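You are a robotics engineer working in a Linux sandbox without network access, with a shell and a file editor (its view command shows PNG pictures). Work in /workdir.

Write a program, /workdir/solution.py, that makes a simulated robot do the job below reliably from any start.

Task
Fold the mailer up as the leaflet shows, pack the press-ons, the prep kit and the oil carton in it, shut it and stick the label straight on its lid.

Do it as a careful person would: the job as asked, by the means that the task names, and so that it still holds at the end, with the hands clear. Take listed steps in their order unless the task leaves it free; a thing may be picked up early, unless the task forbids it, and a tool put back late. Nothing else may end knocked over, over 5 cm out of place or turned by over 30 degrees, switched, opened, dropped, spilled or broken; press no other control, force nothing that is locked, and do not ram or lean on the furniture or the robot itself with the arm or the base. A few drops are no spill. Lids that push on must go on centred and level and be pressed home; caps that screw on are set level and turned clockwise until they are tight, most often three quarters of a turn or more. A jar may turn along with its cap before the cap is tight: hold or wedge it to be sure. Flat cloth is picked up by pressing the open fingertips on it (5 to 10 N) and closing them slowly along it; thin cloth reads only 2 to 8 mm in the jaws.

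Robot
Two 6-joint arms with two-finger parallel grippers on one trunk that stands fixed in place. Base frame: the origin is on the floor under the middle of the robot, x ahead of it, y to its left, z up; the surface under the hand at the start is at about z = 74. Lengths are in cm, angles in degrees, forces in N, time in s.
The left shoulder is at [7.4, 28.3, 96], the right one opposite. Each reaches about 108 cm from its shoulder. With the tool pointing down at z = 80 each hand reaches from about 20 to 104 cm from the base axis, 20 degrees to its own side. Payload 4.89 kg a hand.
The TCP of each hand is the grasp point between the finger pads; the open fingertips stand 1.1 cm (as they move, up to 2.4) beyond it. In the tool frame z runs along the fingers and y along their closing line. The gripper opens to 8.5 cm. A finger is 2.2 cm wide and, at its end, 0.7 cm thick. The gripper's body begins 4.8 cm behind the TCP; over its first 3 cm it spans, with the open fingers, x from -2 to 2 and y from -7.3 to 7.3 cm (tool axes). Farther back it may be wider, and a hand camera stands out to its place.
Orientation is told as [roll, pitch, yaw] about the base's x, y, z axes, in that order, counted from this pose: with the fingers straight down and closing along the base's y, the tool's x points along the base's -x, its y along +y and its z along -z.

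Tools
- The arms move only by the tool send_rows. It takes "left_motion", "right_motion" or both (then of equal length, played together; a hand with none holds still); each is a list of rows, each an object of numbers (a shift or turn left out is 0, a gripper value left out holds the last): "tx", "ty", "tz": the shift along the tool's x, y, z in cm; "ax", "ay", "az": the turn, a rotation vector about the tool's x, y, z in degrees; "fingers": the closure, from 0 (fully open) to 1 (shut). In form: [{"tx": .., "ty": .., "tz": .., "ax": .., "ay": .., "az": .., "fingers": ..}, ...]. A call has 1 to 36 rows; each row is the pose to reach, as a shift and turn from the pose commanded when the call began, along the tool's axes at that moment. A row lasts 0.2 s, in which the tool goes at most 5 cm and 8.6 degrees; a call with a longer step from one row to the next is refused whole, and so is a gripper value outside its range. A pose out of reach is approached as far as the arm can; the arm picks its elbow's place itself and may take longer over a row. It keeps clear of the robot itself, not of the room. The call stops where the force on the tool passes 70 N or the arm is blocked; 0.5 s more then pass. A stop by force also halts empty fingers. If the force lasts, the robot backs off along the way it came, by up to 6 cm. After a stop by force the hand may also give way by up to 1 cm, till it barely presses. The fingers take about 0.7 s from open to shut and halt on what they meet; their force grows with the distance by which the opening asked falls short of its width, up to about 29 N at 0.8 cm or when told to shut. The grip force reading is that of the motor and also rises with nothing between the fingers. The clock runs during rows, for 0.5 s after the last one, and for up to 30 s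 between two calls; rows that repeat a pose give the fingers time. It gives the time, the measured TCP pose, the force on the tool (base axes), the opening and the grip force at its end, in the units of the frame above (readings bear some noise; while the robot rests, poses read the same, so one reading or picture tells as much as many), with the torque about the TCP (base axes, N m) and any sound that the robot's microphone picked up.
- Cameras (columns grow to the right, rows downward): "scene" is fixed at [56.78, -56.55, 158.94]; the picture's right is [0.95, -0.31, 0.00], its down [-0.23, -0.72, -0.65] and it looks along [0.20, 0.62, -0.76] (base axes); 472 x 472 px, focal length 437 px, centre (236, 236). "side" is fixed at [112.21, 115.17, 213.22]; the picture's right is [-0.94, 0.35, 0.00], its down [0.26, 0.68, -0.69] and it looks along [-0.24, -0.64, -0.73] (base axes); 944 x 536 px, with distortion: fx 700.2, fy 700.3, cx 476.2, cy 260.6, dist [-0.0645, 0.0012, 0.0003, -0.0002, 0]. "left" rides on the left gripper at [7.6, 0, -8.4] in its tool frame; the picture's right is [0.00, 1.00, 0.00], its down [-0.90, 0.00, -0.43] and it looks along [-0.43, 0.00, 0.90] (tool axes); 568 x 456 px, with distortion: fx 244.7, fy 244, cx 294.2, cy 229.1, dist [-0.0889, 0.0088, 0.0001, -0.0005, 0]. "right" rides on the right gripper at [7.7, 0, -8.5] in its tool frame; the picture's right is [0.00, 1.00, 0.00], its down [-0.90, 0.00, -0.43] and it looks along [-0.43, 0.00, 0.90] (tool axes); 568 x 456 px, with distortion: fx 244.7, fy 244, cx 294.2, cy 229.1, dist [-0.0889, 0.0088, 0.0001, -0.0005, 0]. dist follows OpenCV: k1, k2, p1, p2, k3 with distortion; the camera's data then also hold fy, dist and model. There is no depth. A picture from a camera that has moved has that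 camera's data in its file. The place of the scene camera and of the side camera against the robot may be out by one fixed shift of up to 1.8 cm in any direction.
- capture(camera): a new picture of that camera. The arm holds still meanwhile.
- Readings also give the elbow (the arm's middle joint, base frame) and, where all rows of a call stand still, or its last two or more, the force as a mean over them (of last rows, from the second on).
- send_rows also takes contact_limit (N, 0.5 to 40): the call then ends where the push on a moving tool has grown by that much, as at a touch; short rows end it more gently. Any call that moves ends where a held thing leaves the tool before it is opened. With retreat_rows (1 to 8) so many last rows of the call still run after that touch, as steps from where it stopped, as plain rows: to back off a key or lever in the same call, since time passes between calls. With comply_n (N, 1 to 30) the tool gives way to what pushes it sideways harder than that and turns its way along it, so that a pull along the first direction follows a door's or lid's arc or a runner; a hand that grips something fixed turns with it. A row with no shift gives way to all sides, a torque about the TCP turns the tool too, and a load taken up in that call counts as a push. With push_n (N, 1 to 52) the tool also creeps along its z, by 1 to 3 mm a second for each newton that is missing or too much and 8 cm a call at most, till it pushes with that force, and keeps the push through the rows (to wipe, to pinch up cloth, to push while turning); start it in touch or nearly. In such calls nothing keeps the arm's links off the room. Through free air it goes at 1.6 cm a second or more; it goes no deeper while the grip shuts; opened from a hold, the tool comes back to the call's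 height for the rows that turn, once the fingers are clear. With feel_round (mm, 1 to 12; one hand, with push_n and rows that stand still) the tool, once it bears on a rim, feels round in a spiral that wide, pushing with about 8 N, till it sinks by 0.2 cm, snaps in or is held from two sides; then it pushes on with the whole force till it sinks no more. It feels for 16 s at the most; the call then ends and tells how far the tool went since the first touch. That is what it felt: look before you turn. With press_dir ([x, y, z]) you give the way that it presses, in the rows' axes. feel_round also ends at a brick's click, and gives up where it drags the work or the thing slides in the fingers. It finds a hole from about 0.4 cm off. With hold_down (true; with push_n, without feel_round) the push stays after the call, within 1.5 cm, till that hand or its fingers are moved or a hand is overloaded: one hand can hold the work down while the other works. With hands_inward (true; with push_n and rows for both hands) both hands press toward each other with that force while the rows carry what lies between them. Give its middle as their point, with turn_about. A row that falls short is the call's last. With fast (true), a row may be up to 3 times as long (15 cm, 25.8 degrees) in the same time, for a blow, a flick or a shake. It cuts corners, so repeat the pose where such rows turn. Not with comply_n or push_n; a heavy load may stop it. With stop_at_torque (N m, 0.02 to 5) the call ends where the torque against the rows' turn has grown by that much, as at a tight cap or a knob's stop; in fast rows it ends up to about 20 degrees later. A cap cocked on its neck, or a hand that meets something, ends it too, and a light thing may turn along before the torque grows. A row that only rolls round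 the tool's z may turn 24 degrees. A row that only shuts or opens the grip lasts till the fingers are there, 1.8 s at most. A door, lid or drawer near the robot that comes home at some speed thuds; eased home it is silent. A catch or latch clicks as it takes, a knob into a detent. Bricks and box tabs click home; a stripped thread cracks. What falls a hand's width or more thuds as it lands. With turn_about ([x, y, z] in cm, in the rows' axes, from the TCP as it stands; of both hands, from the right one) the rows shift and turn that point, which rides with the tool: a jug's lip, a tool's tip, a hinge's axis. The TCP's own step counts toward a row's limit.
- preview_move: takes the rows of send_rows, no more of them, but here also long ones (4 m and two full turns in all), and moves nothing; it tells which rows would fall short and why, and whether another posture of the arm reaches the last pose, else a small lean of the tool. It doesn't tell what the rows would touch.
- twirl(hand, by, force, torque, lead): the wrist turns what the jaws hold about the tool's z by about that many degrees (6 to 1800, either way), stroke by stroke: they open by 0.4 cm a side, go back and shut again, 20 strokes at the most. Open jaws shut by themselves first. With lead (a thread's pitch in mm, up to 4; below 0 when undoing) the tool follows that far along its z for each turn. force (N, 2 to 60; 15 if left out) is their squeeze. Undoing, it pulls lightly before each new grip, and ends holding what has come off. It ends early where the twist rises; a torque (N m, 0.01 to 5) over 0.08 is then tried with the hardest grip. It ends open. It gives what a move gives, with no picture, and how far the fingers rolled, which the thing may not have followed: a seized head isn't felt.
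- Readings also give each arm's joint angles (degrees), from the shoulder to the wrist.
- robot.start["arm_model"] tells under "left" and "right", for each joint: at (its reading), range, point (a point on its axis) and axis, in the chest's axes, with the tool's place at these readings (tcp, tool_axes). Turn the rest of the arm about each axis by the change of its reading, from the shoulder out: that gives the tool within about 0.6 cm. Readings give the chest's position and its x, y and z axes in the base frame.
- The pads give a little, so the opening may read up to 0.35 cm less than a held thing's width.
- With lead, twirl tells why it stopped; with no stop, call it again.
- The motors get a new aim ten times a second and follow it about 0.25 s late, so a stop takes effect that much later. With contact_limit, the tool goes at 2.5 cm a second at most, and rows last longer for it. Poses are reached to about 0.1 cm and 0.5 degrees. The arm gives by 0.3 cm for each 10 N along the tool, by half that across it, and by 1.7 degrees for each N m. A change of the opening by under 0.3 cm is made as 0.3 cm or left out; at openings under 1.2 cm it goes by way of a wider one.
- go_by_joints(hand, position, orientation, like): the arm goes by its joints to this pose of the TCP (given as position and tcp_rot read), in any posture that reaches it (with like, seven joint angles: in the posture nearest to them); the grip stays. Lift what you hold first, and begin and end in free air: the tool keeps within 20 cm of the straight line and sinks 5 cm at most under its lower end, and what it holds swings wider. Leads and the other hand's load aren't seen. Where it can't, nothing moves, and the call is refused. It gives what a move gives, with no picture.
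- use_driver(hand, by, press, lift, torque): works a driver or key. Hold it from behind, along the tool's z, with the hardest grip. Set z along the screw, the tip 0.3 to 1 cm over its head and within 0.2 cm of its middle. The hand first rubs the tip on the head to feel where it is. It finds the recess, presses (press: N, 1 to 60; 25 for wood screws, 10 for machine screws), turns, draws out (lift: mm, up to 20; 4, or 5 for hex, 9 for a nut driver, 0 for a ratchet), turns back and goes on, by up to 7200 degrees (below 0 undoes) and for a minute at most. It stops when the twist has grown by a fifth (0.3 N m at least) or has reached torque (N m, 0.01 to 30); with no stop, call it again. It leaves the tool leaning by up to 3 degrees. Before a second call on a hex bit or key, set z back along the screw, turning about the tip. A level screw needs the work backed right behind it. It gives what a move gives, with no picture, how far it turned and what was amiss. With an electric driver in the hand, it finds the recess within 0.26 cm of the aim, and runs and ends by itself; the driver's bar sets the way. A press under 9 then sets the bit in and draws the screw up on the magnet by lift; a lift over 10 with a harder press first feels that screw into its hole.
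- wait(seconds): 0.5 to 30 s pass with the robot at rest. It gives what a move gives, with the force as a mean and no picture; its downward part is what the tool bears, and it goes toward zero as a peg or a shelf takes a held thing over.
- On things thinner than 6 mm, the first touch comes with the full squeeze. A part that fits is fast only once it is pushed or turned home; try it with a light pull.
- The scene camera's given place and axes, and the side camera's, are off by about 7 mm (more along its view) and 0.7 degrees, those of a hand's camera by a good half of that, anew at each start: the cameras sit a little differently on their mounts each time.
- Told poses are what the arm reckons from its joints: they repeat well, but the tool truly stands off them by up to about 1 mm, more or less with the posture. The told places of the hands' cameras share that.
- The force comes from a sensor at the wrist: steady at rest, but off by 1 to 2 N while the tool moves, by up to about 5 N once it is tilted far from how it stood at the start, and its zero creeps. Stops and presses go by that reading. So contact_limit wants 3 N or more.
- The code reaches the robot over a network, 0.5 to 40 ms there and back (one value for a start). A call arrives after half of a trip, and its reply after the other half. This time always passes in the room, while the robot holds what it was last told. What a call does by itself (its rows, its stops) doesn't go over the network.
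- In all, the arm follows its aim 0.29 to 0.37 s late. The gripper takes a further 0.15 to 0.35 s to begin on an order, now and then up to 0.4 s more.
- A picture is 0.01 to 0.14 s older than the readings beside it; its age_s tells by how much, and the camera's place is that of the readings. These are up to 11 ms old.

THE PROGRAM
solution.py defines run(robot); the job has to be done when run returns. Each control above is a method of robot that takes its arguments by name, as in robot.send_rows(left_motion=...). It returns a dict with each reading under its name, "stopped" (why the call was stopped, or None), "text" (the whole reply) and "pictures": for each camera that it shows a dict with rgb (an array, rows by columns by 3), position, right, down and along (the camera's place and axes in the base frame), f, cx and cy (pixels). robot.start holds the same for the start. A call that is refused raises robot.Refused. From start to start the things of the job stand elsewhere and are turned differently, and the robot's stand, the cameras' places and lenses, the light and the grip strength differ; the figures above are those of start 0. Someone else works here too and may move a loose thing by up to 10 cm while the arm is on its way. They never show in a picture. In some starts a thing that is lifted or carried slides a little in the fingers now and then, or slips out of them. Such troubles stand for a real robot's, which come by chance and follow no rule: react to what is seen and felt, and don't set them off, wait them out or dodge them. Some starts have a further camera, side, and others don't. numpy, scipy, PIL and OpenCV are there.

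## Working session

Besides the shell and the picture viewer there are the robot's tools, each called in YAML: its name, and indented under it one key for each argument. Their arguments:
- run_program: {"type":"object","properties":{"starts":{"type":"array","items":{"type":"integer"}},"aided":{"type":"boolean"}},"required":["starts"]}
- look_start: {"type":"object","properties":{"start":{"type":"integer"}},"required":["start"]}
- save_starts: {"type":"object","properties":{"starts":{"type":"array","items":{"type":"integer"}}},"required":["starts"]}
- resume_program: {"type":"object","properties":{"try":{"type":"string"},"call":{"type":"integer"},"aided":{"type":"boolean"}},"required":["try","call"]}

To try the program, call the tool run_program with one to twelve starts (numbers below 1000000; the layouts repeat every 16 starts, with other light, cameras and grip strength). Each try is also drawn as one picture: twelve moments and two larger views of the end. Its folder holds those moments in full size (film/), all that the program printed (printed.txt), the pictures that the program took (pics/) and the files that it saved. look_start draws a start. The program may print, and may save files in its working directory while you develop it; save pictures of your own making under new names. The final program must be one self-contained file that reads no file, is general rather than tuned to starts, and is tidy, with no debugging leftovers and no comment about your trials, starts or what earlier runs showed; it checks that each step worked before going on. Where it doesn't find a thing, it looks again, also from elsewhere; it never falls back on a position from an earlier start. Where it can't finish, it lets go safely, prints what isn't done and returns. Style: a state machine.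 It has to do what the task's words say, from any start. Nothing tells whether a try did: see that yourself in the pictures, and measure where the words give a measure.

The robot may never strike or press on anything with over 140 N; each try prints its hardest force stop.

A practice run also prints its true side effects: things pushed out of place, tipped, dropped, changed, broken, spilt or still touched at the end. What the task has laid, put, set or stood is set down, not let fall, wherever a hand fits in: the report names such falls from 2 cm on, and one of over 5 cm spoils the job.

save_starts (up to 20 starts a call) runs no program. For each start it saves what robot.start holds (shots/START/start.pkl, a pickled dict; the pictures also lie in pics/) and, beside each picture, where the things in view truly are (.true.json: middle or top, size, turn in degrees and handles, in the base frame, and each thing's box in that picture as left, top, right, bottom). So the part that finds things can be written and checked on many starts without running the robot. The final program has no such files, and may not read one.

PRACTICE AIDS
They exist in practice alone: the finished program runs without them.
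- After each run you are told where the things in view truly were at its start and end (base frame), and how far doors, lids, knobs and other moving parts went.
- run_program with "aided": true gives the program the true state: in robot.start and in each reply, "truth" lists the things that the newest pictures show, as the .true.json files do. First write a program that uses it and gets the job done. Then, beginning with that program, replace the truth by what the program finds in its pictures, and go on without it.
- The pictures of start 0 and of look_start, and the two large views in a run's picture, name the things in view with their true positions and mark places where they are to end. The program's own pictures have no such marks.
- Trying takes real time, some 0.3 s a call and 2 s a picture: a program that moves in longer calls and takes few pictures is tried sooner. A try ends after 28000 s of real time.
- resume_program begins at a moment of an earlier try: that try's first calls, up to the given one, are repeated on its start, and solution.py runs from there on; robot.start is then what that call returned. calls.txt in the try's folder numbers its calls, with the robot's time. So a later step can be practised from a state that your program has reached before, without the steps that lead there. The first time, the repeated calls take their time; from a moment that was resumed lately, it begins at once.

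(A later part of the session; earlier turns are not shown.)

View /workdir/v/scenes.png

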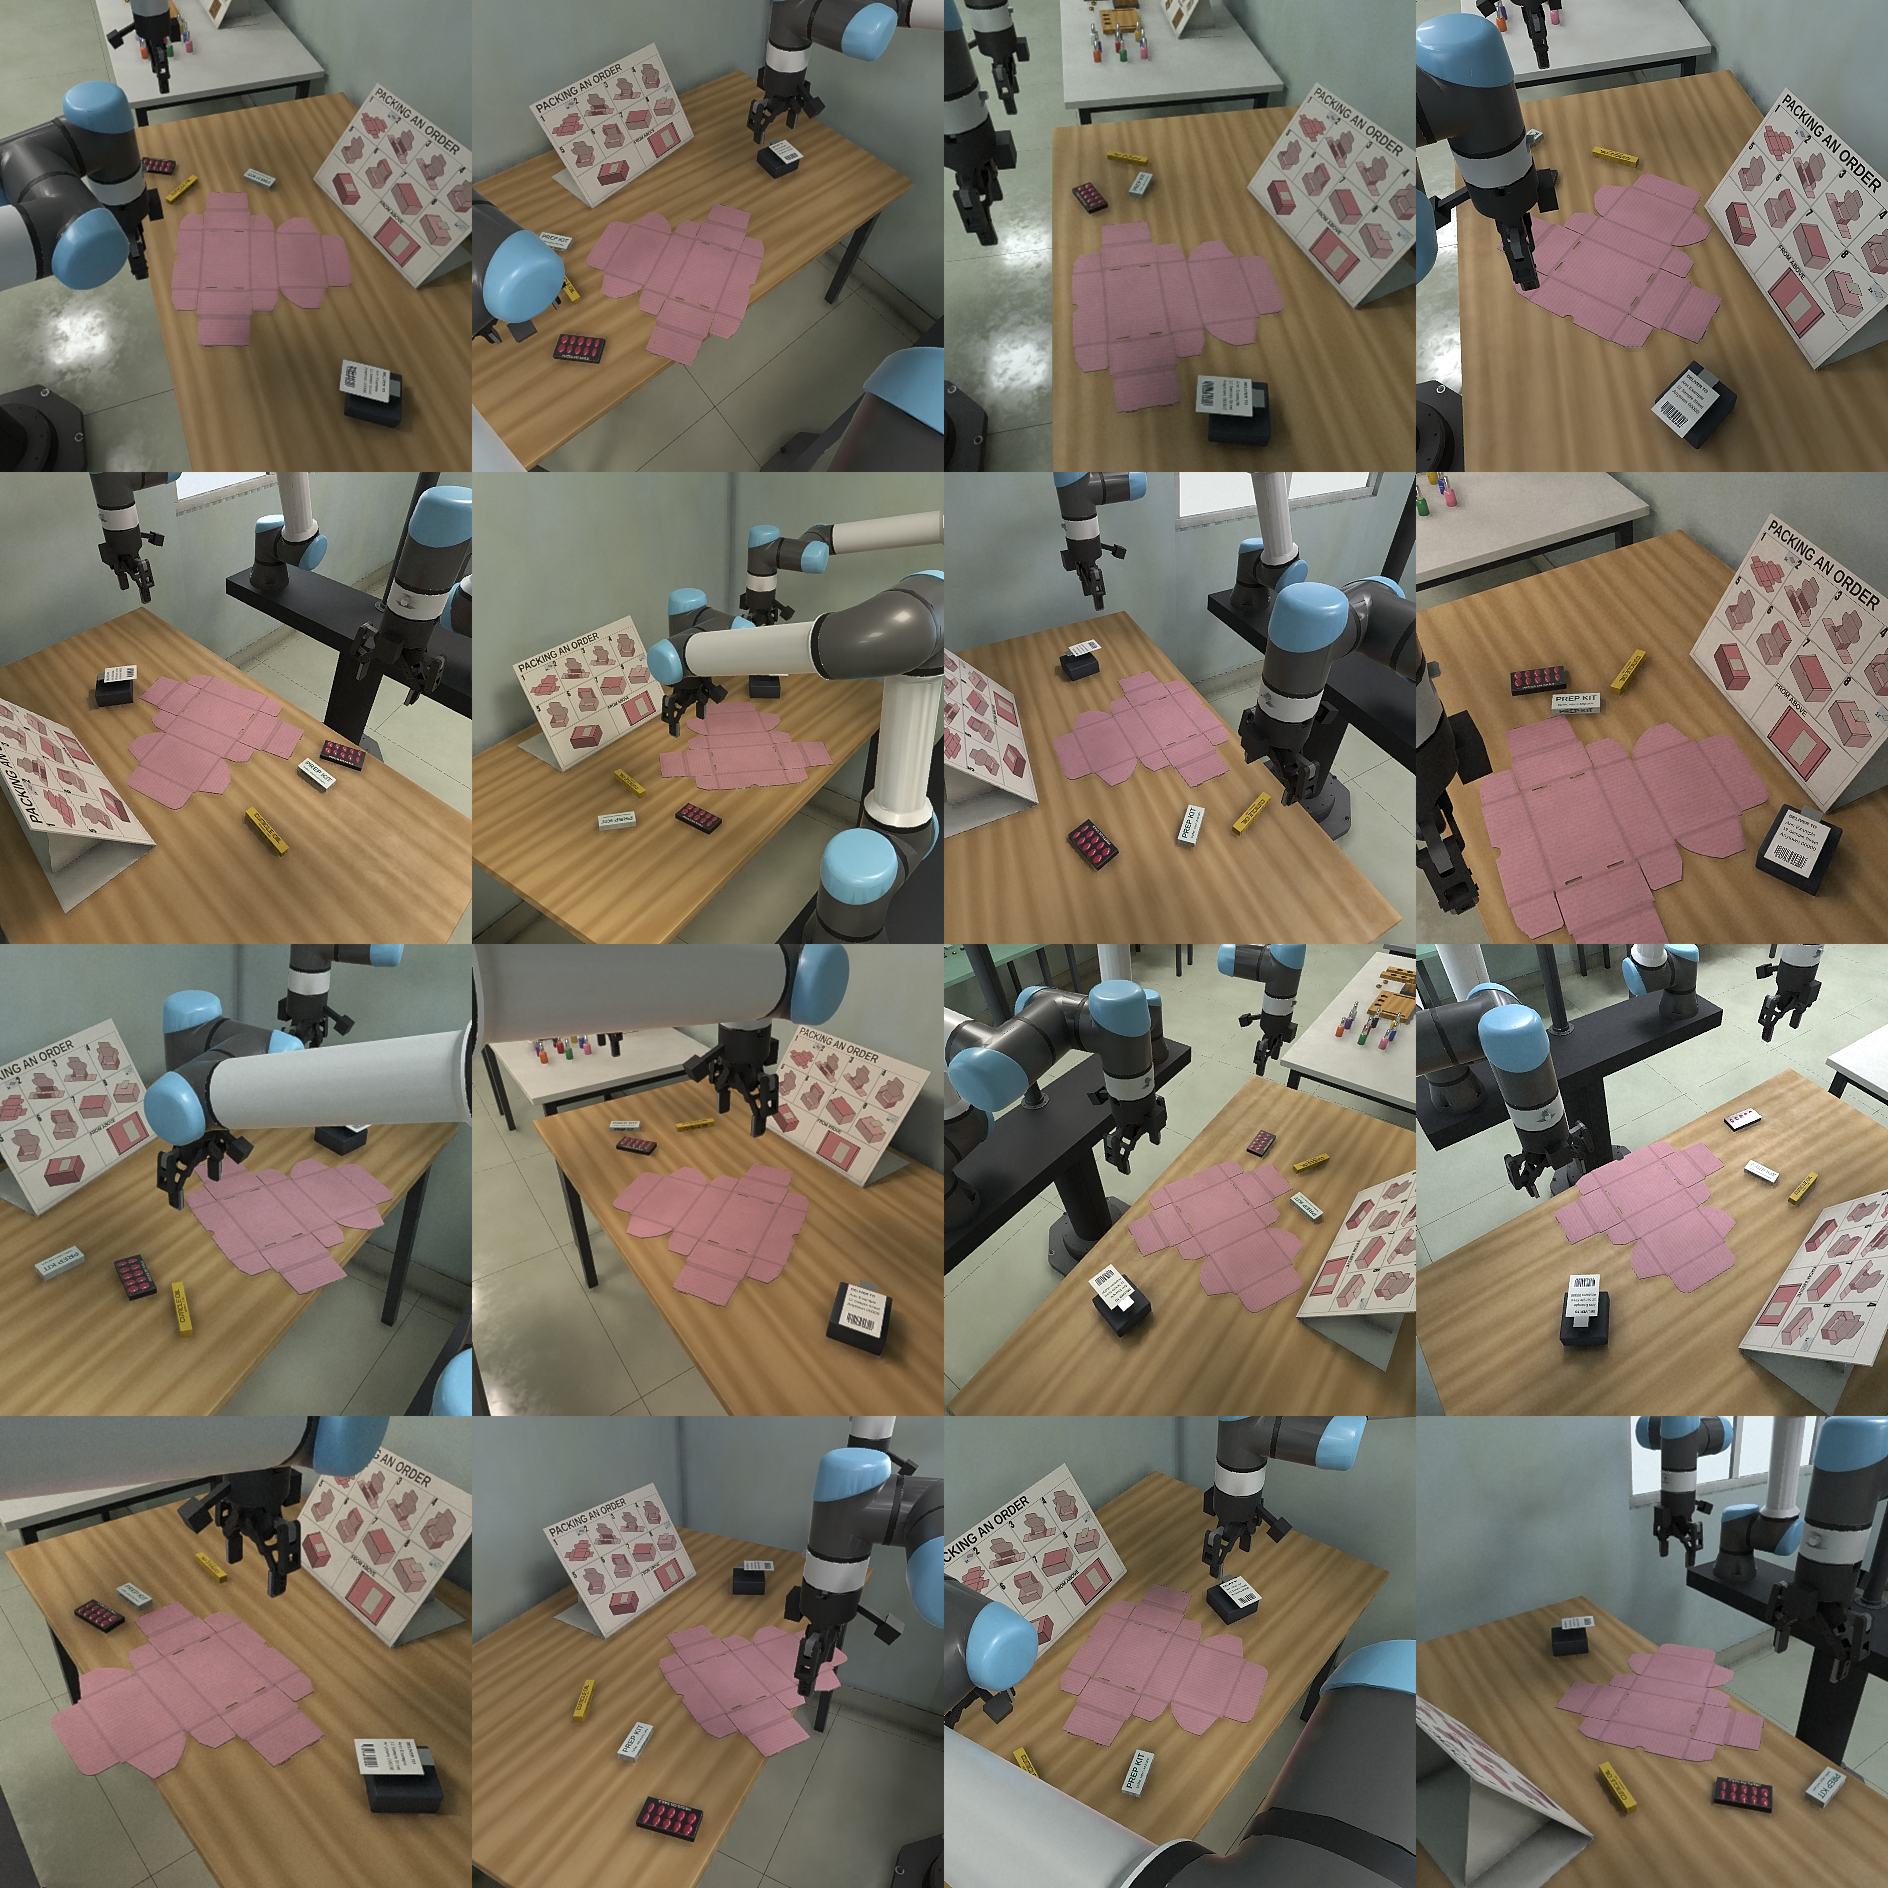

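```bash
cd /workdir; python3 -c "
import json,glob,pickle,numpy as np
allp={}
for s in range(16):
    th={}
    for f in glob.glob(f'shots/{s}/pics/*.true.json'):
        for t in json.load(open(f))['things']: th[t['name']]=t
    m=th['mailer']; a=np.radians(m['yaw']); R=np.array([[np.cos(a),-np.sin(a),0],[np.sin(a),np.cos(a),0],[0,0,1]]); c=np.array(m['centre'])
    for n,t in th.items():
        if 'pivot' in t:
            allp.setdefault(n,[]).append(np.r_[R.T@(np.array(t['centre'])-c),R.T@(np.array(t['pivot'])-c),R.T@np.array(t['axis']), R.T@(np.array(t.get('handles',[c])[0])-c), t['shut_open']])
        if n=='label feeder': print(s,t, th['label'])
for n,v in allp.items(): print(n,len(v),np.round(np.mean(v,0),2).tolist())
"
python3 -c "
from PIL import Image
im=Image.open('shots/7/pics/000_scene.png').crop((260,30,472,350)).resize((212*4,320*4),Image.LANCZOS); im.save('v/a.png')
"
```

```text
3 {'name': 'label feeder', 'centre': [72.0, -34.9, 77.7], 'size': [9.0, 9.5, 7.5], 'yaw': -59.0, 'tilt': 0, 'foot_top_z': [74.0, 81.5], 'box': [-20, 226, -5, 259]} {'name': 'label', 'centre': [69.6, -36.3, 81.5], 'size': [6.0, 8.5, 0.0], 'yaw': -59.0, 'tilt': 0, 'foot_top_z': [81.4, 81.6]}
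4 {'name': 'label feeder', 'centre': [79.3, -33.6, 77.7], 'size': [9.0, 9.5, 7.5], 'yaw': -123.0, 'tilt': 0, 'foot_top_z': [74.0, 81.5], 'box': [-20, 253, 34, 314]} {'name': 'label', 'centre': [77.0, -32.1, 81.5], 'size': [6.0, 8.5, 0.0], 'yaw': -123.0, 'tilt': 0, 'foot_top_z': [81.4, 81.6], 'box': [-19, 276, -5, 309]}
6 {'name': 'label feeder', 'centre': [73.7, -39.0, 77.7], 'size': [9.0, 9.5, 7.5], 'yaw': -85.0, 'tilt': 0, 'foot_top_z': [74.0, 81.5]} {'name': 'label', 'centre': [70.9, -39.2, 81.5], 'size': [6.0, 8.5, 0.0], 'yaw': -85.0, 'tilt': 0, 'foot_top_z': [81.4, 81.6]}
10 {'name': 'label feeder', 'centre': [57.6, -35.9, 77.7], 'size': [9.0, 9.5, 7.5], 'yaw': -103.0, 'tilt': 0, 'foot_top_z': [74.0, 81.5]} {'name': 'label', 'centre': [54.9, -35.3, 81.5], 'size': [6.0, 8.5, 0.0], 'yaw': -103.0, 'tilt': 0, 'foot_top_z': [81.4, 81.6]}
11 {'name': 'label feeder', 'centre': [84.1, -45.6, 77.7], 'size': [9.0, 9.5, 7.5], 'yaw': -125.0, 'tilt': 0, 'foot_top_z': [74.0, 81.5], 'box': [-20, 225, 19, 286]} {'name': 'label', 'centre': [81.8, -44.0, 81.5], 'size': [6.0, 8.5, 0.0], 'yaw': -125.0, 'tilt': 0, 'foot_top_z': [81.4, 81.6]}
12 {'name': 'label feeder', 'centre': [65.5, -36.8, 77.7], 'size': [9.0, 9.5, 7.5], 'yaw': -125.0, 'tilt': 0, 'foot_top_z': [74.0, 81.5]} {'name': 'label', 'centre': [63.2, -35.2, 81.5], 'size': [6.0, 8.5, 0.0], 'yaw': -125.0, 'tilt': 0, 'foot_top_z': [81.4, 81.6]}
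14 {'name': 'label feeder', 'centre': [62.1, -29.1, 77.7], 'size': [9.0, 9.5, 7.5], 'yaw': -111.0, 'tilt': 0, 'foot_top_z': [74.0, 81.5]} {'name': 'label', 'centre': [59.5, -28.1, 81.5], 'size': [6.0, 8.5, 0.0], 'yaw': -111.0, 'tilt': 0, 'foot_top_z': [81.4, 81.6]}
mailer right front ear 12 [11.63, -9.01, 0.0, 9.02, -9.22, 0.0, 0.0, -1.0, 0.0, 13.7, -8.61, 0.0, 90.0, 0.0]
mailer right inner wall 11 [19.71, 0.01, 0.0, 16.51, 0.01, 0.0, 0.0, -1.0, 0.0, 22.15, 0.01, 0.0, 90.0, 0.0]
mailer right wall top 11 [16.19, 0.02, 0.0, 15.84, 0.0, 0.0, 0.0, -1.0, 0.0, 0.0, 0.0, 0.0, 90.0, 0.0]
mailer right outer wall 11 [12.61, 0.02, 0.0, 9.34, 0.01, 0.0, 0.0, -1.0, 0.0, 0.0, 0.0, 0.0, 90.0, 0.0]
mailer front wall 9 [0.0, -9.12, 0.0, -0.02, -5.9, 0.0, -1.0, 0.0, 0.0, 0.0, 0.0, 0.0, 90.0, 0.0]
mailer left front ear 8 [-11.63, -9.03, 0.0, -8.99, -9.24, 0.0, 0.0, 1.0, 0.0, -13.68, -8.64, 0.0, 90.0, 0.0]
mailer right back ear 12 [11.62, 9.04, 0.0, 8.99, 9.24, 0.0, -0.0, -1.0, 0.0, 13.7, 8.65, 0.0, 90.0, 0.0]
mailer left inner wall 12 [-19.71, -0.01, 0.0, -16.51, 0.0, 0.0, -0.0, 1.0, 0.0, -22.13, -0.0, 0.0, 90.0, 0.0]
mailer left wall top 11 [-16.18, 0.0, 0.0, -15.84, 0.01, 0.0, 0.0, 1.0, 0.0, 0.0, 0.0, 0.0, 90.0, 0.0]
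mailer left outer wall 9 [-12.61, -0.01, 0.0, -9.33, 0.0, 0.0, 0.0, 1.0, 0.0, 0.0, 0.0, 0.0, 90.0, 0.0]
mailer left lid wing 9 [-10.58, 18.21, 0.0, -8.18, 17.99, 0.0, 0.0, 1.0, 0.0, -12.98, 19.4, 0.0, 90.0, 0.0]
mailer left back ear 8 [-11.62, 9.03, 0.0, -8.97, 9.24, 0.0, 0.0, 1.0, 0.0, -13.68, 8.64, 0.0, 90.0, 0.0]
mailer right lid wing 7 [10.61, 18.18, 0.0, 8.21, 17.97, 0.0, -0.0, -1.0, 0.0, 13.0, 19.38, 0.0, 90.0, 0.0]
mailer back wall 9 [0.03, 9.17, 0.0, 0.01, 5.87, 0.0, 1.0, -0.0, 0.0, 0.0, 0.0, 0.0, 90.0, 0.0]
mailer lid 8 [0.04, 18.11, 0.0, 0.04, 12.39, 0.0, 1.0, -0.0, 0.0, 0.0, 0.0, 0.0, 90.0, 0.0]
mailer tuck flap 6 [0.1, 26.75, 0.0, 0.08, 23.85, 0.0, 1.0, -0.0, 0.0, 0.09, 28.85, 0.0, 90.0, 0.0]
```

View /workdir/v/a.png

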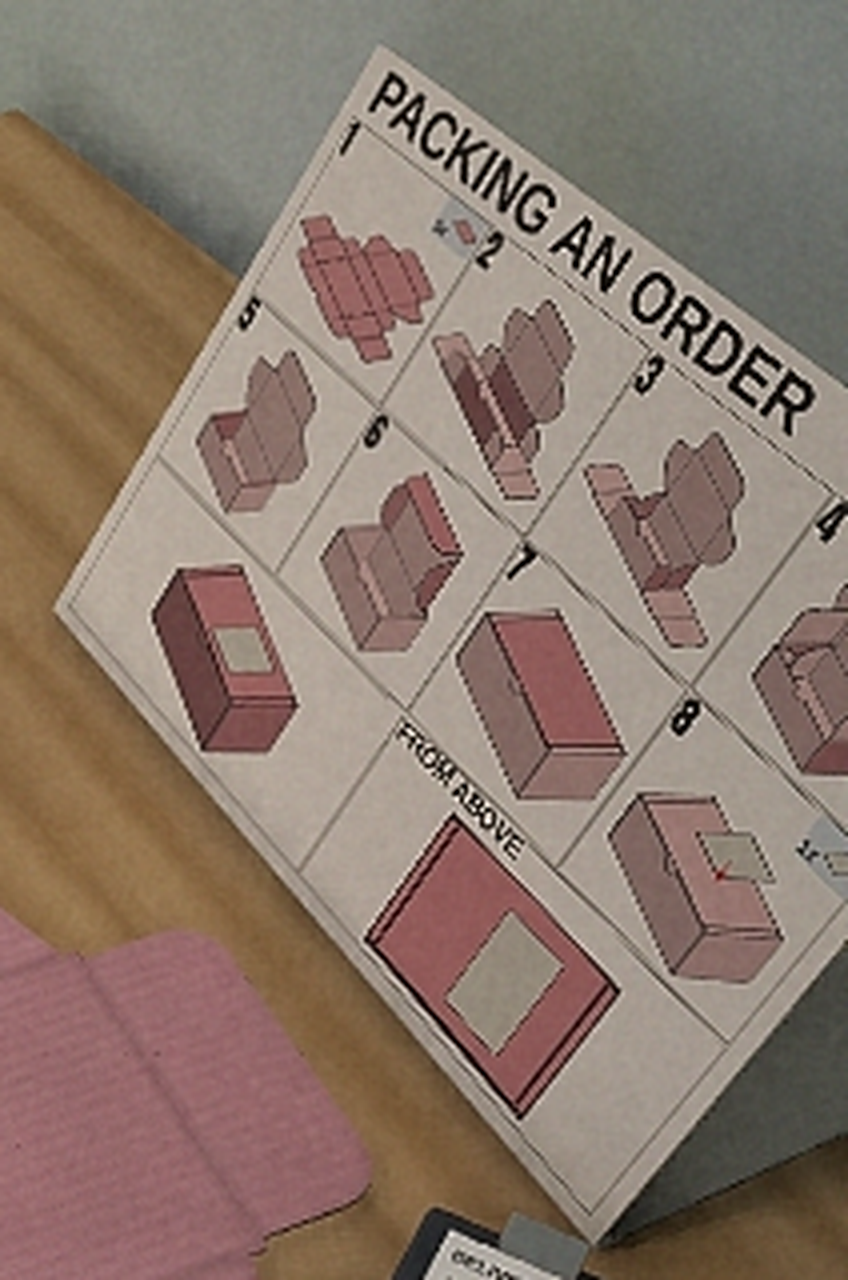

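```bash
mkdir -p /workdir/dev; cd /workdir; cat > dev/base0.py <<'EOF'
import numpy as np, cv2, pickle
from scipy.spatial.transform import Rotation as Rot
R0 = np.diag([-1., 1., -1.])
def rpy2R(r): return Rot.from_euler('xyz', r, degrees=True).as_matrix() @ R0
def R2rpy(R): return Rot.from_matrix(R @ R0).as_euler('xyz', degrees=True)
def ray(pic, uv):
    uv = np.asarray(uv, float).reshape(-1, 2)
    K = np.array([[pic['f'], 0, pic['cx']], [0, pic.get('fy', pic['f']), pic['cy']], [0, 0, 1.]])
    n = cv2.undistortPoints(uv.reshape(-1, 1, 2), K, np.array(pic.get('dist', [0.] * 5), float)).reshape(-1, 2)
    return n[:, :1] * pic['right'] + n[:, 1:] * pic['down'] + pic['along']
def onplane(pic, uv, z):
    d = ray(pic, uv); p = np.array(pic['position'])
    return p + d * ((z - p[2]) / d[:, 2:])
EOF
python3 -c "
import sys; sys.path.insert(0,'dev')
from base0 import *
d=pickle.load(open('shots/0/start.pkl','rb'))
print(onplane(d['pictures']['scene'],[(314,177),(417,288),(135,127),(345,93),(240,471)],74))
print(onplane(d['pictures']['side'],[(352,407),(276,447),(636,487),(436,139),(189,197)],74))
"
cat dev/base0.py > solution.py; cat >> solution.py <<'EOF'
def run(robot):
    st = robot.start
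    print(dir(robot))
    def go(h, p, r):
        try:
            o = robot.go_by_joints(hand=h, position=p, orientation=r)
            print(o['text'])
        except robot.Refused as e:
            print('refused', e)
    def cap(c):
        o = robot.capture(camera=c); print(o['text'], o.keys())
    go('right', [55, -40, 105], [0, 0, 0])
    go('left', [92, 0, 100], [0, -25, -18]); cap('left')
    go('left', [96, -4, 94], [0, -25, -18]); cap('left')
    go('left', [98, 4, 96], [0, -25, -18]); cap('left')
    go('left', [95, -10, 90], [0, -25, -18]); cap('left')
    go('left', [74, 6, 95], [0, 25, -18]); cap('left')
    go('left', [84, 3, 95], [0, 25, -18]); cap('left')
    go('left', [68, 35, 106], [0, 0, 0])
    go('right', [84, -31, 87], [0, 0, -33]); cap('right')
    go('right', [78, -27, 83], [0, -45, -33]); cap('right')
    go('right', [84, -44, 83], [0, -45, 57]); cap('right')
EOF
```

```text
[[107.70080034  27.87293449  74.        ]
 [114.43408309 -14.88715073  74.        ]
 [ 62.11206793  68.21058143  74.        ]
 [137.00142175  65.68294574  74.        ]
 [ 63.21037772 -38.82351824  74.        ]]
[[108.76130504  25.67996163  74.        ]
 [126.98779258  29.76460759  74.        ]
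 [ 57.54083504  65.93925265  74.        ]
 [ 58.86820948 -63.00222814  74.        ]
 [137.72464315 -62.68848182  74.        ]]
```

run_program:
  starts: [0]
  aided: true

```text
start 0: the program ran to its end; ended at 16 s after 20 calls; force stops 0; side effects: none; picture: runs/002_start0/film.png
truly, at the start (base frame, cm): mailer middle [74.9, 5.5, 74.1], turned -108.0 degrees; press-ons middle [65.2, 43.6, 74.8], turned 152.0 degrees; mailer inside top [75.2, 5.3, 74.3], turned -108.0 degrees; prep kit middle [92.0, 29.4, 74.8], turned 131.0 degrees; oil carton middle [70.0, 31.4, 74.9], turned 37.0 degrees; label middle [89.5, -34.0, 81.5], turned -123.0 degrees; mailer right front ear middle [62.7, -2.8, 74.1], turned to -0.0 degrees (shut 90.0, open 0.0); mailer right inner wall middle [68.8, -13.3, 74.1], turned to 0.0 degrees (shut 90.0, open 0.0); mailer right wall top middle [69.9, -10.0, 74.1], turned to 0.0 degrees (shut 90.0, open 0.0); mailer right outer wall middle [71.0, -6.5, 74.1], turned to -0.0 degrees (shut 90.0, open 0.0); mailer front wall middle [66.2, 8.2, 74.1], turned to 0.0 degrees (shut 90.0, open 0.0); mailer left front ear middle [69.8, 19.3, 74.1], turned to -0.0 degrees (shut 90.0, open 0.0); mailer right back ear middle [79.9, -8.4, 74.1], turned to 0.0 degrees (shut 90.0, open 0.0); mailer left inner wall middle [80.9, 24.2, 74.1], turned to 0.0 degrees (shut 90.0, open 0.0); mailer left wall top middle [79.8, 20.9, 74.1], turned to 0.0 degrees (shut 90.0, open 0.0); mailer left outer wall middle [78.7, 17.4, 74.1], turned to -0.0 degrees (shut 90.0, open 0.0)
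truly, at the end (base frame, cm): mailer middle [74.9, 5.5, 74.1], turned -108.0 degrees; press-ons middle [65.2, 43.6, 74.8], turned 152.0 degrees; mailer inside top [75.2, 5.3, 74.3], turned -108.0 degrees; prep kit middle [92.0, 29.4, 74.8], turned 131.0 degrees; oil carton middle [70.0, 31.4, 74.9], turned 37.0 degrees; label middle [89.5, -34.0, 81.5], turned -123.0 degrees; label feeder middle [91.8, -35.5, 77.7], turned -123.0 degrees; mailer right lid wing middle [88.9, -10.2, 74.1], turned to 0.0 degrees (shut 90.0, open 0.0); mailer right inner wall middle [68.8, -13.3, 74.1], turned to 0.0 degrees (shut 90.0, open 0.0); mailer left front ear middle [69.8, 19.3, 74.1], turned to -0.0 degrees (shut 90.0, open 0.0); mailer left inner wall middle [80.9, 24.2, 74.1], turned to 0.0 degrees (shut 90.0, open 0.0); mailer left wall top middle [79.8, 20.9, 74.1], turned to 0.0 degrees (shut 90.0, open 0.0); mailer right back ear middle [79.9, -8.4, 74.1], turned to 0.0 degrees (shut 90.0, open 0.0); mailer left outer wall middle [78.7, 17.4, 74.1], turned to -0.0 degrees (shut 90.0, open 0.0); mailer right wall top middle [69.9, -10.0, 74.1], turned to 0.0 degrees (shut 90.0, open 0.0); mailer right outer wall middle [71.0, -6.5, 74.1], turned to -0.0 degrees (shut 90.0, open 0.0)
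truly, parts that move: mailer right front ear turns from 90 (shut) to 0 (open) degrees: -0 at the start, -0 to -0 on the way, -0 at the end; mailer right inner wall turns from 90 (shut) to 0 (open) degrees: 0 at the start, 0 to 0 on the way, 0 at the end; mailer right wall top turns from 90 (shut) to 0 (open) degrees: 0 at the start, 0 to 0 on the way, 0 at the end; mailer right outer wall turns from 90 (shut) to 0 (open) degrees: -0 at the start, -0 to -0 on the way, -0 at the end; mailer front wall turns from 90 (shut) to 0 (open) degrees: 0 at the start, 0 to 0 on the way, 0 at the end; mailer left front ear turns from 90 (shut) to 0 (open) degrees: -0 at the start, -0 to -0 on the way, -0 at the end; mailer right back ear turns from 90 (shut) to 0 (open) degrees: 0 at the start, 0 to 0 on the way, 0 at the end; mailer left inner wall turns from 90 (shut) to 0 (open) degrees: 0 at the start, 0 to 0 on the way, 0 at the end
 0.0]
right_moment: [-0.04, -0.09, 0.02]
right_width: 8.53
right_grasp_force: 0.0
right_joint angles: [-13.5, -1.2, 0.0, 105.0, 103.8, 90.0, -13.6]
right_elbow: [5.3, -41.1, 138.49]
chest position: [-0.02, 0.0, 96.0]
chest axes: [[1.0, 0.0002, 0.0001], [-0.0002, 1.0, 0.0], [-0.0001, 0.0, 1.0]]
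clock: 11.0
left_position: [68.02, 35.07, 106.01]
left_tcp_rot: [0.0, 0.1, -0.2]
left_ft_force: [0.2, -0.2, -0.5]
left_moment: [0.04, 0.02, -0.02]
left_width: 8.53
left_grasp_force: 0.1
left_joint angles: [-6.0, 16.9, 0.0, 82.6, 99.4, 90.0, -6.2]
left_elbow: [18.31, 42.6, 136.69]
right_position: [84.01, -30.96, 87.01]
right_tcp_rot: [-0.2, 0.2, -32.9]
right_ft_force: [0.0, 0.0, -0.3]
right_moment: [0.0, -0.01, -0.01]
right_width: 8.53
right_grasp_force: 0.1
right_joint angles: [-1.7, 46.9, 0.0, 63.7, 110.3, 90.0, 31.1]
right_elbow: [37.1, -42.2, 124.99]
chest position: [0.0, 0.0, 96.0]
chest axes: [[1.0, 0.0003, 0.0], [-0.0003, 1.0, -0.0001], [0.0, 0.0001, 1.0]]
taken dict_keys(['stopped', 'text', 'taken', 'truth', 'pictures'])
clock: 13.2
left_position: [68.03, 35.0, 106.01]
left_tcp_rot: [0.0, 0.1, -0.3]
left_ft_force: [0.4, -0.1, -0.5]
left_moment: [0.01, 0.06, -0.01]
left_width: 8.53
left_grasp_force: 0.0
left_joint angles: [-5.9, 16.9, 0.0, 82.5, 99.3, 90.0, -6.2]
left_elbow: [18.4, 42.58, 136.7]
right_position: [78.02, -27.02, 83.0]
right_tcp_rot: [0.2, -45.0, -33.3]
right_ft_force: [-4.2, -0.3, 0.1]
right_moment: [0.05, -0.36, 0.28]
right_width: 8.53
right_grasp_force: 0.1
right_joint angles: [10.5, 45.1, 0.0, 99.1, 180.1, 119.2, 34.1]
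right_elbow: [35.52, -35.8, 126.01]
chest position: [-0.01, -0.01, 96.0]
chest axes: [[1.0, 0.0, 0.0], [0.0, 1.0, 0.0], [0.0, 0.0, 1.0]]
taken dict_keys(['stopped', 'text', 'taken', 'truth', 'pictures'])
clock: 16.3
left_position: [68.04, 34.98, 106.01]
left_tcp_rot: [0.0, 0.1, -0.3]
left_ft_force: [0.5, -0.1, -0.5]
left_moment: [0.0, 0.08, -0.01]
left_width: 8.53
left_grasp_force: 0.0
left_joint angles: [-5.9, 16.9, 0.0, 82.5, 99.3, 90.0, -6.2]
left_elbow: [18.4, 42.58, 136.7]
right_position: [83.98, -44.03, 82.97]
right_tcp_rot: [-0.1, -44.9, 57.3]
right_ft_force: [-0.3, 0.8, 2.5]
right_moment: [-0.24, 0.13, -0.08]
right_width: 8.53
right_grasp_force: 0.1
right_joint angles: [-24.3, 46.3, 0.0, 86.5, 141.2, 45.7, -78.2]
right_elbow: [34.31, -54.01, 125.3]
chest position: [-0.01, -0.02, 96.0]
chest axes: [[1.0, -0.0001, 0.0], [0.0001, 1.0, 0.0], [0.0, 0.0, 1.0]]
taken dict_keys(['stopped', 'text', 'taken', 'truth', 'pictures'])
```

```bash
cd /workdir; ls -R runs/002_start0; head -c 1500 runs/002_start0/printed.txt; cat runs/002_start0/calls.txt; cat > dev/mont.py <<'EOF'
import sys
from PIL import Image, ImageDraw
def mont(files, out, cols=3, scale=1.0, labels=True):
    ims=[Image.open(f).convert('RGB') for f in files]
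    w=int(max(i.width for i in ims)*scale); h=int(max(i.height for i in ims)*scale)
    rows=(len(ims)+cols-1)//cols
    W=Image.new('RGB',(w*cols,h*rows))
    for k,(i,f) in enumerate(zip(ims,files)):
        i=i.resize((int(i.width*scale),int(i.height*scale)),Image.LANCZOS)
        if labels: ImageDraw.Draw(i).text((3,3),f.split('/')[-1],fill=(255,255,0))
        W.paste(i,((k%cols)*w,(k//cols)*h))
    W.save(out)
if __name__=='__main__':
    mont(sys.argv[4:],sys.argv[1],int(sys.argv[2]),float(sys.argv[3]))
EOF
python3 dev/mont.py v/a.png 3 1 $(ls runs/002_start0/pics/*.png | grep -v 000_)
```

```text
runs/002_start0:
calls.txt
film
film.png
pics
printed.txt
solution.py

runs/002_start0/film:
00_0s.png
01_0s.png
02_5s.png
03_5s.png
04_5s.png
05_11s.png
06_11s.png
07_16s.png
08_16s.png
09_16s.png
10_16s.png
11_16s.png

runs/002_start0/pics:
000_left.json
000_left.png
000_right.json
000_right.png
000_scene.json
000_scene.png
000_side.json
000_side.png
003_left.json
003_left.png
005_left.json
005_left.png
007_left.json
007_left.png
010_left.json
010_left.png
012_left.json
012_left.png
014_left.json
014_left.png
018_right.json
018_right.png
020_right.json
020_right.png
023_right.json
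023_right.png
['Refused', '__class__', '__delattr__', '__dict__', '__dir__', '__doc__', '__eq__', '__firstlineno__', '__format__', '__ge__', '__getattr__', '__getattribute__', '__getstate__', '__gt__', '__hash__', '__init__', '__init_subclass__', '__le__', '__lt__', '__module__', '__ne__', '__new__', '__reduce__', '__reduce_ex__', '__repr__', '__setattr__', '__sizeof__', '__static_attributes__', '__str__', '__subclasshook__', '__weakref__', '_answer', '_n', 'start']
clock: 1.7
left_position: [68.55, 34.96, 106.69]
left_tcp_rot: [0.0, 0.0, 0.0]
left_ft_force: [0.5, -0.3, 0.2]
left_moment: [0.04, 0.07, 0.0]
left_width: 8.53
left_grasp_force: 0.0
left_joint angles: [-5.9, 17.4, 0.0, 80.9, 98.3, 90.0, -5.9]
left_elbow: [18.7, 42.6, 136.6]
right_position: [55.02, -40.03, 104.98]
right_tcp_rot: [0.1, -0.1, 0.0]
right_ft_force: [0.0, 0.3, -0.1]
right_moment: [-0.03, 0.01, 0.01]
right_width: 8.53
right_grasp_force: 0.0
right_joint angles: [-13.6, -1.3, 0.0, 105.0, 103.9, 89.9, -13.6]
right_elbow: [5.3, -41.1, 138.48]
chest position: [-0.01, -0.01, 96.0]
chest axes: [[1.0, -0.0001, 0.0], [0.0001, 1.0, 0.0], [0.0, 0.0, 1.0]]
clock: 3.7
left_position: [91.97, -0.05, 100.02]
left_tcp_rot: [0.0, -24.9, -18.1]
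left_ft_force: [-0.9, 0.6, -0.1]
left_moment: [-0.09, -0.1, -0.02]
left_width: 8.53
left_grasp_force: 0.1
left_joint angles: [18.0, 58.6, 0.0, 32.0, 115.6, 90.0, -0.1]
left_elbow: [40.29, 30.11, 118.21]
right_position: [55.01, -40.01, 105.0]
right_tcp_rot: [0.0, -0.1, 0.0]
right_ft_force: [-0.2, 01 1.7 s go_by_joints
2 3.7 s go_by_joints
3 3.7 s capture
4 3.7 s capture
5 5.0 s go_by_joints
6 5.0 s capture
7 5.0 s capture
8 7.0 s go_by_joints
9 7.0 s capture
10 7.0 s capture
11 9.2 s go_by_joints
12 11.0 s go_by_joints
13 11.0 s capture
14 13.2 s go_by_joints
15 13.2 s capture
16 16.3 s go_by_joints
17 16.3 s capture
```

View /workdir/v/a.png

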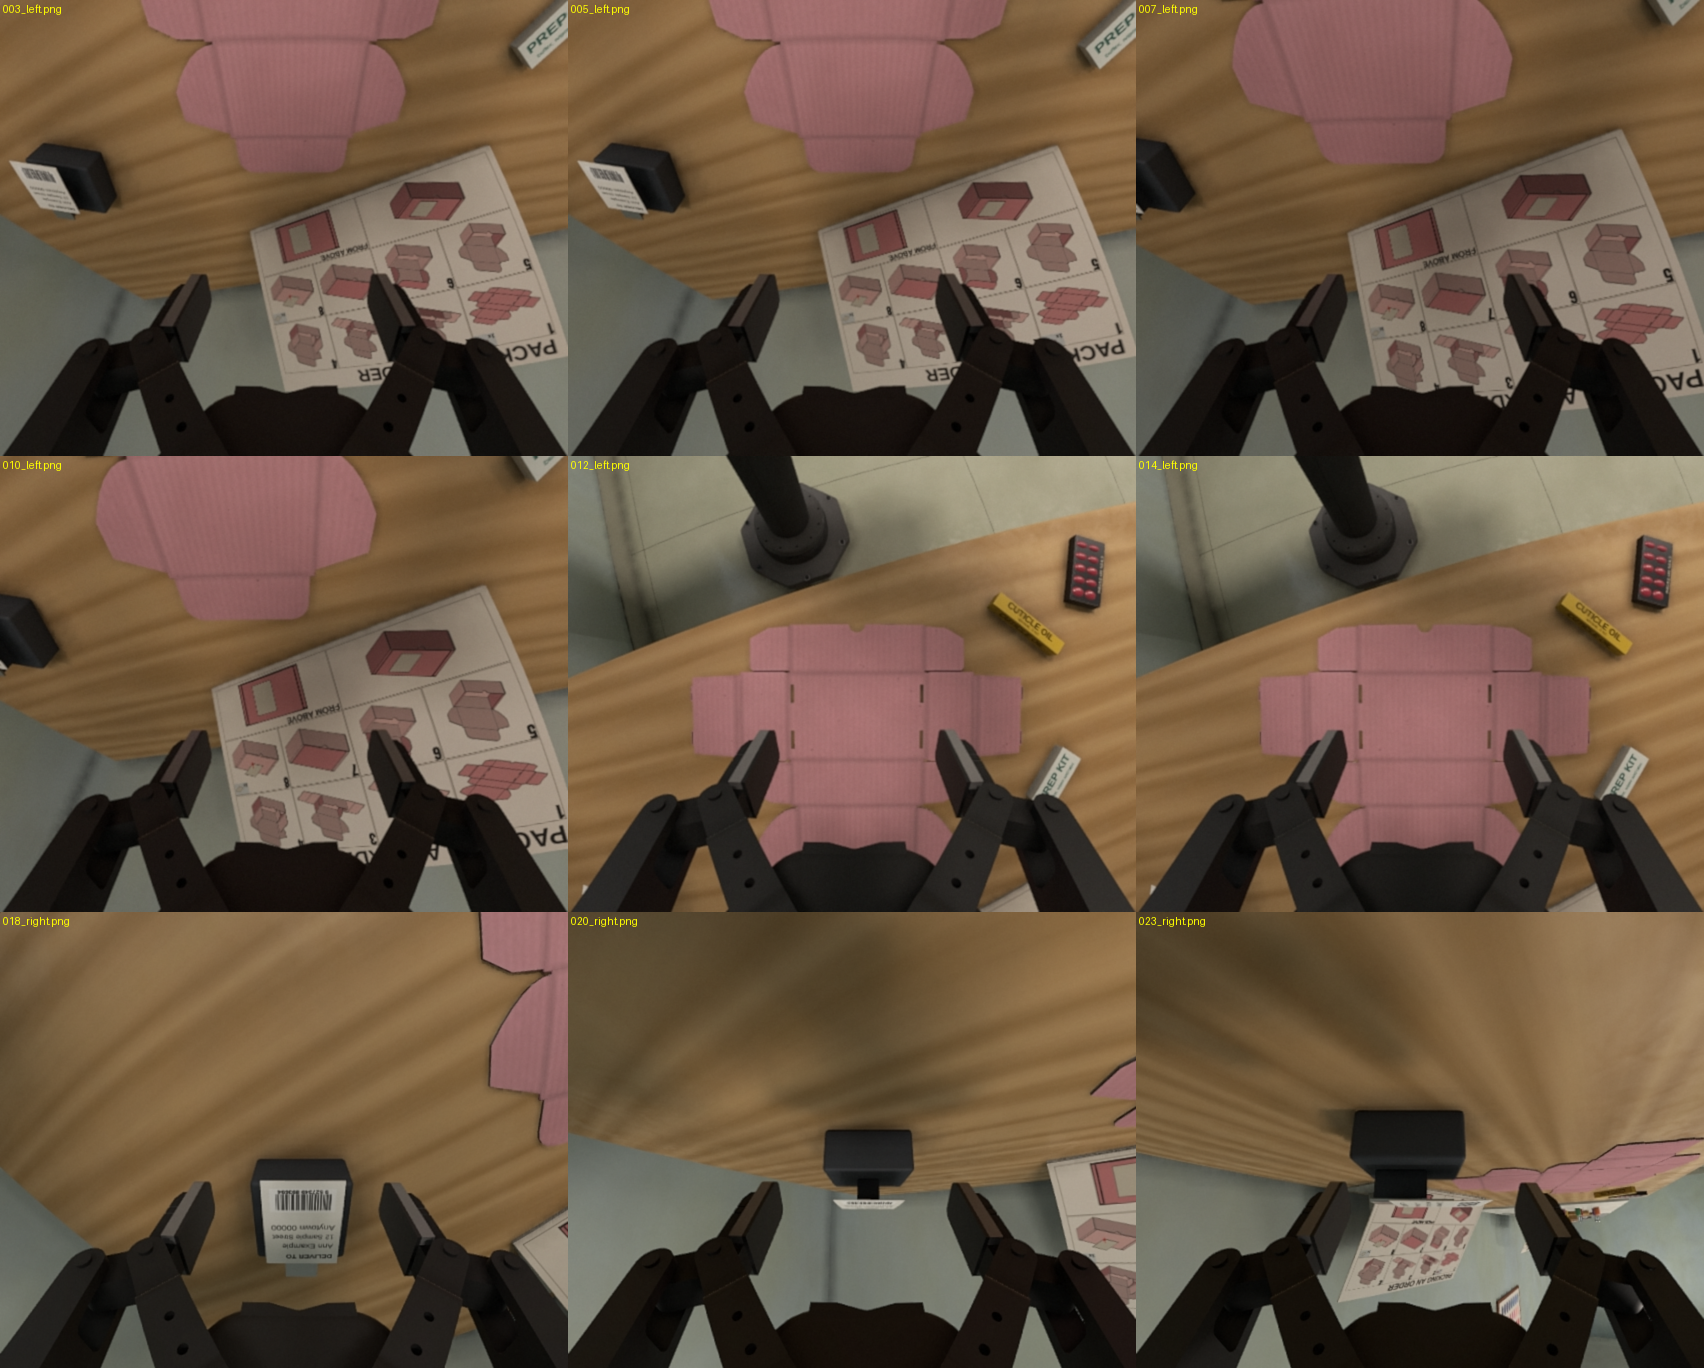

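```bash
cd /workdir; python3 -c "
import cv2,numpy as np
from PIL import Image
out=[]
im=cv2.imread('runs/002_start0/pics/010_left.png')
out=cv2.resize(cv2.rotate(im[120:420,190:568],cv2.ROTATE_180),None,fx=3.5,fy=3.5,interpolation=cv2.INTER_CUBIC)
cv2.imwrite('v/a.png',np.clip(out*1.5,0,255).astype(np.uint8))
cr={1:(50,30,230,210),3:(280,80,472,380),5:(30,130,220,310),13:(60,50,230,230),14:(0,40,200,240),9:(300,70,472,250),2:(290,70,472,320),12:(290,30,472,240)}
W=Image.new('RGB',(1800,1000))
for k,(s,b) in enumerate(cr.items()):
    i=Image.open(f'shots/{s}/pics/000_scene.png').crop(b); sc=min(450/i.width,500/i.height); W.paste(i.resize((int(i.width*sc),int(i.height*sc)),Image.LANCZOS),((k%4)*450,(k//4)*500))
W.save('v/b.png')
"
```

```text
(no output)
```

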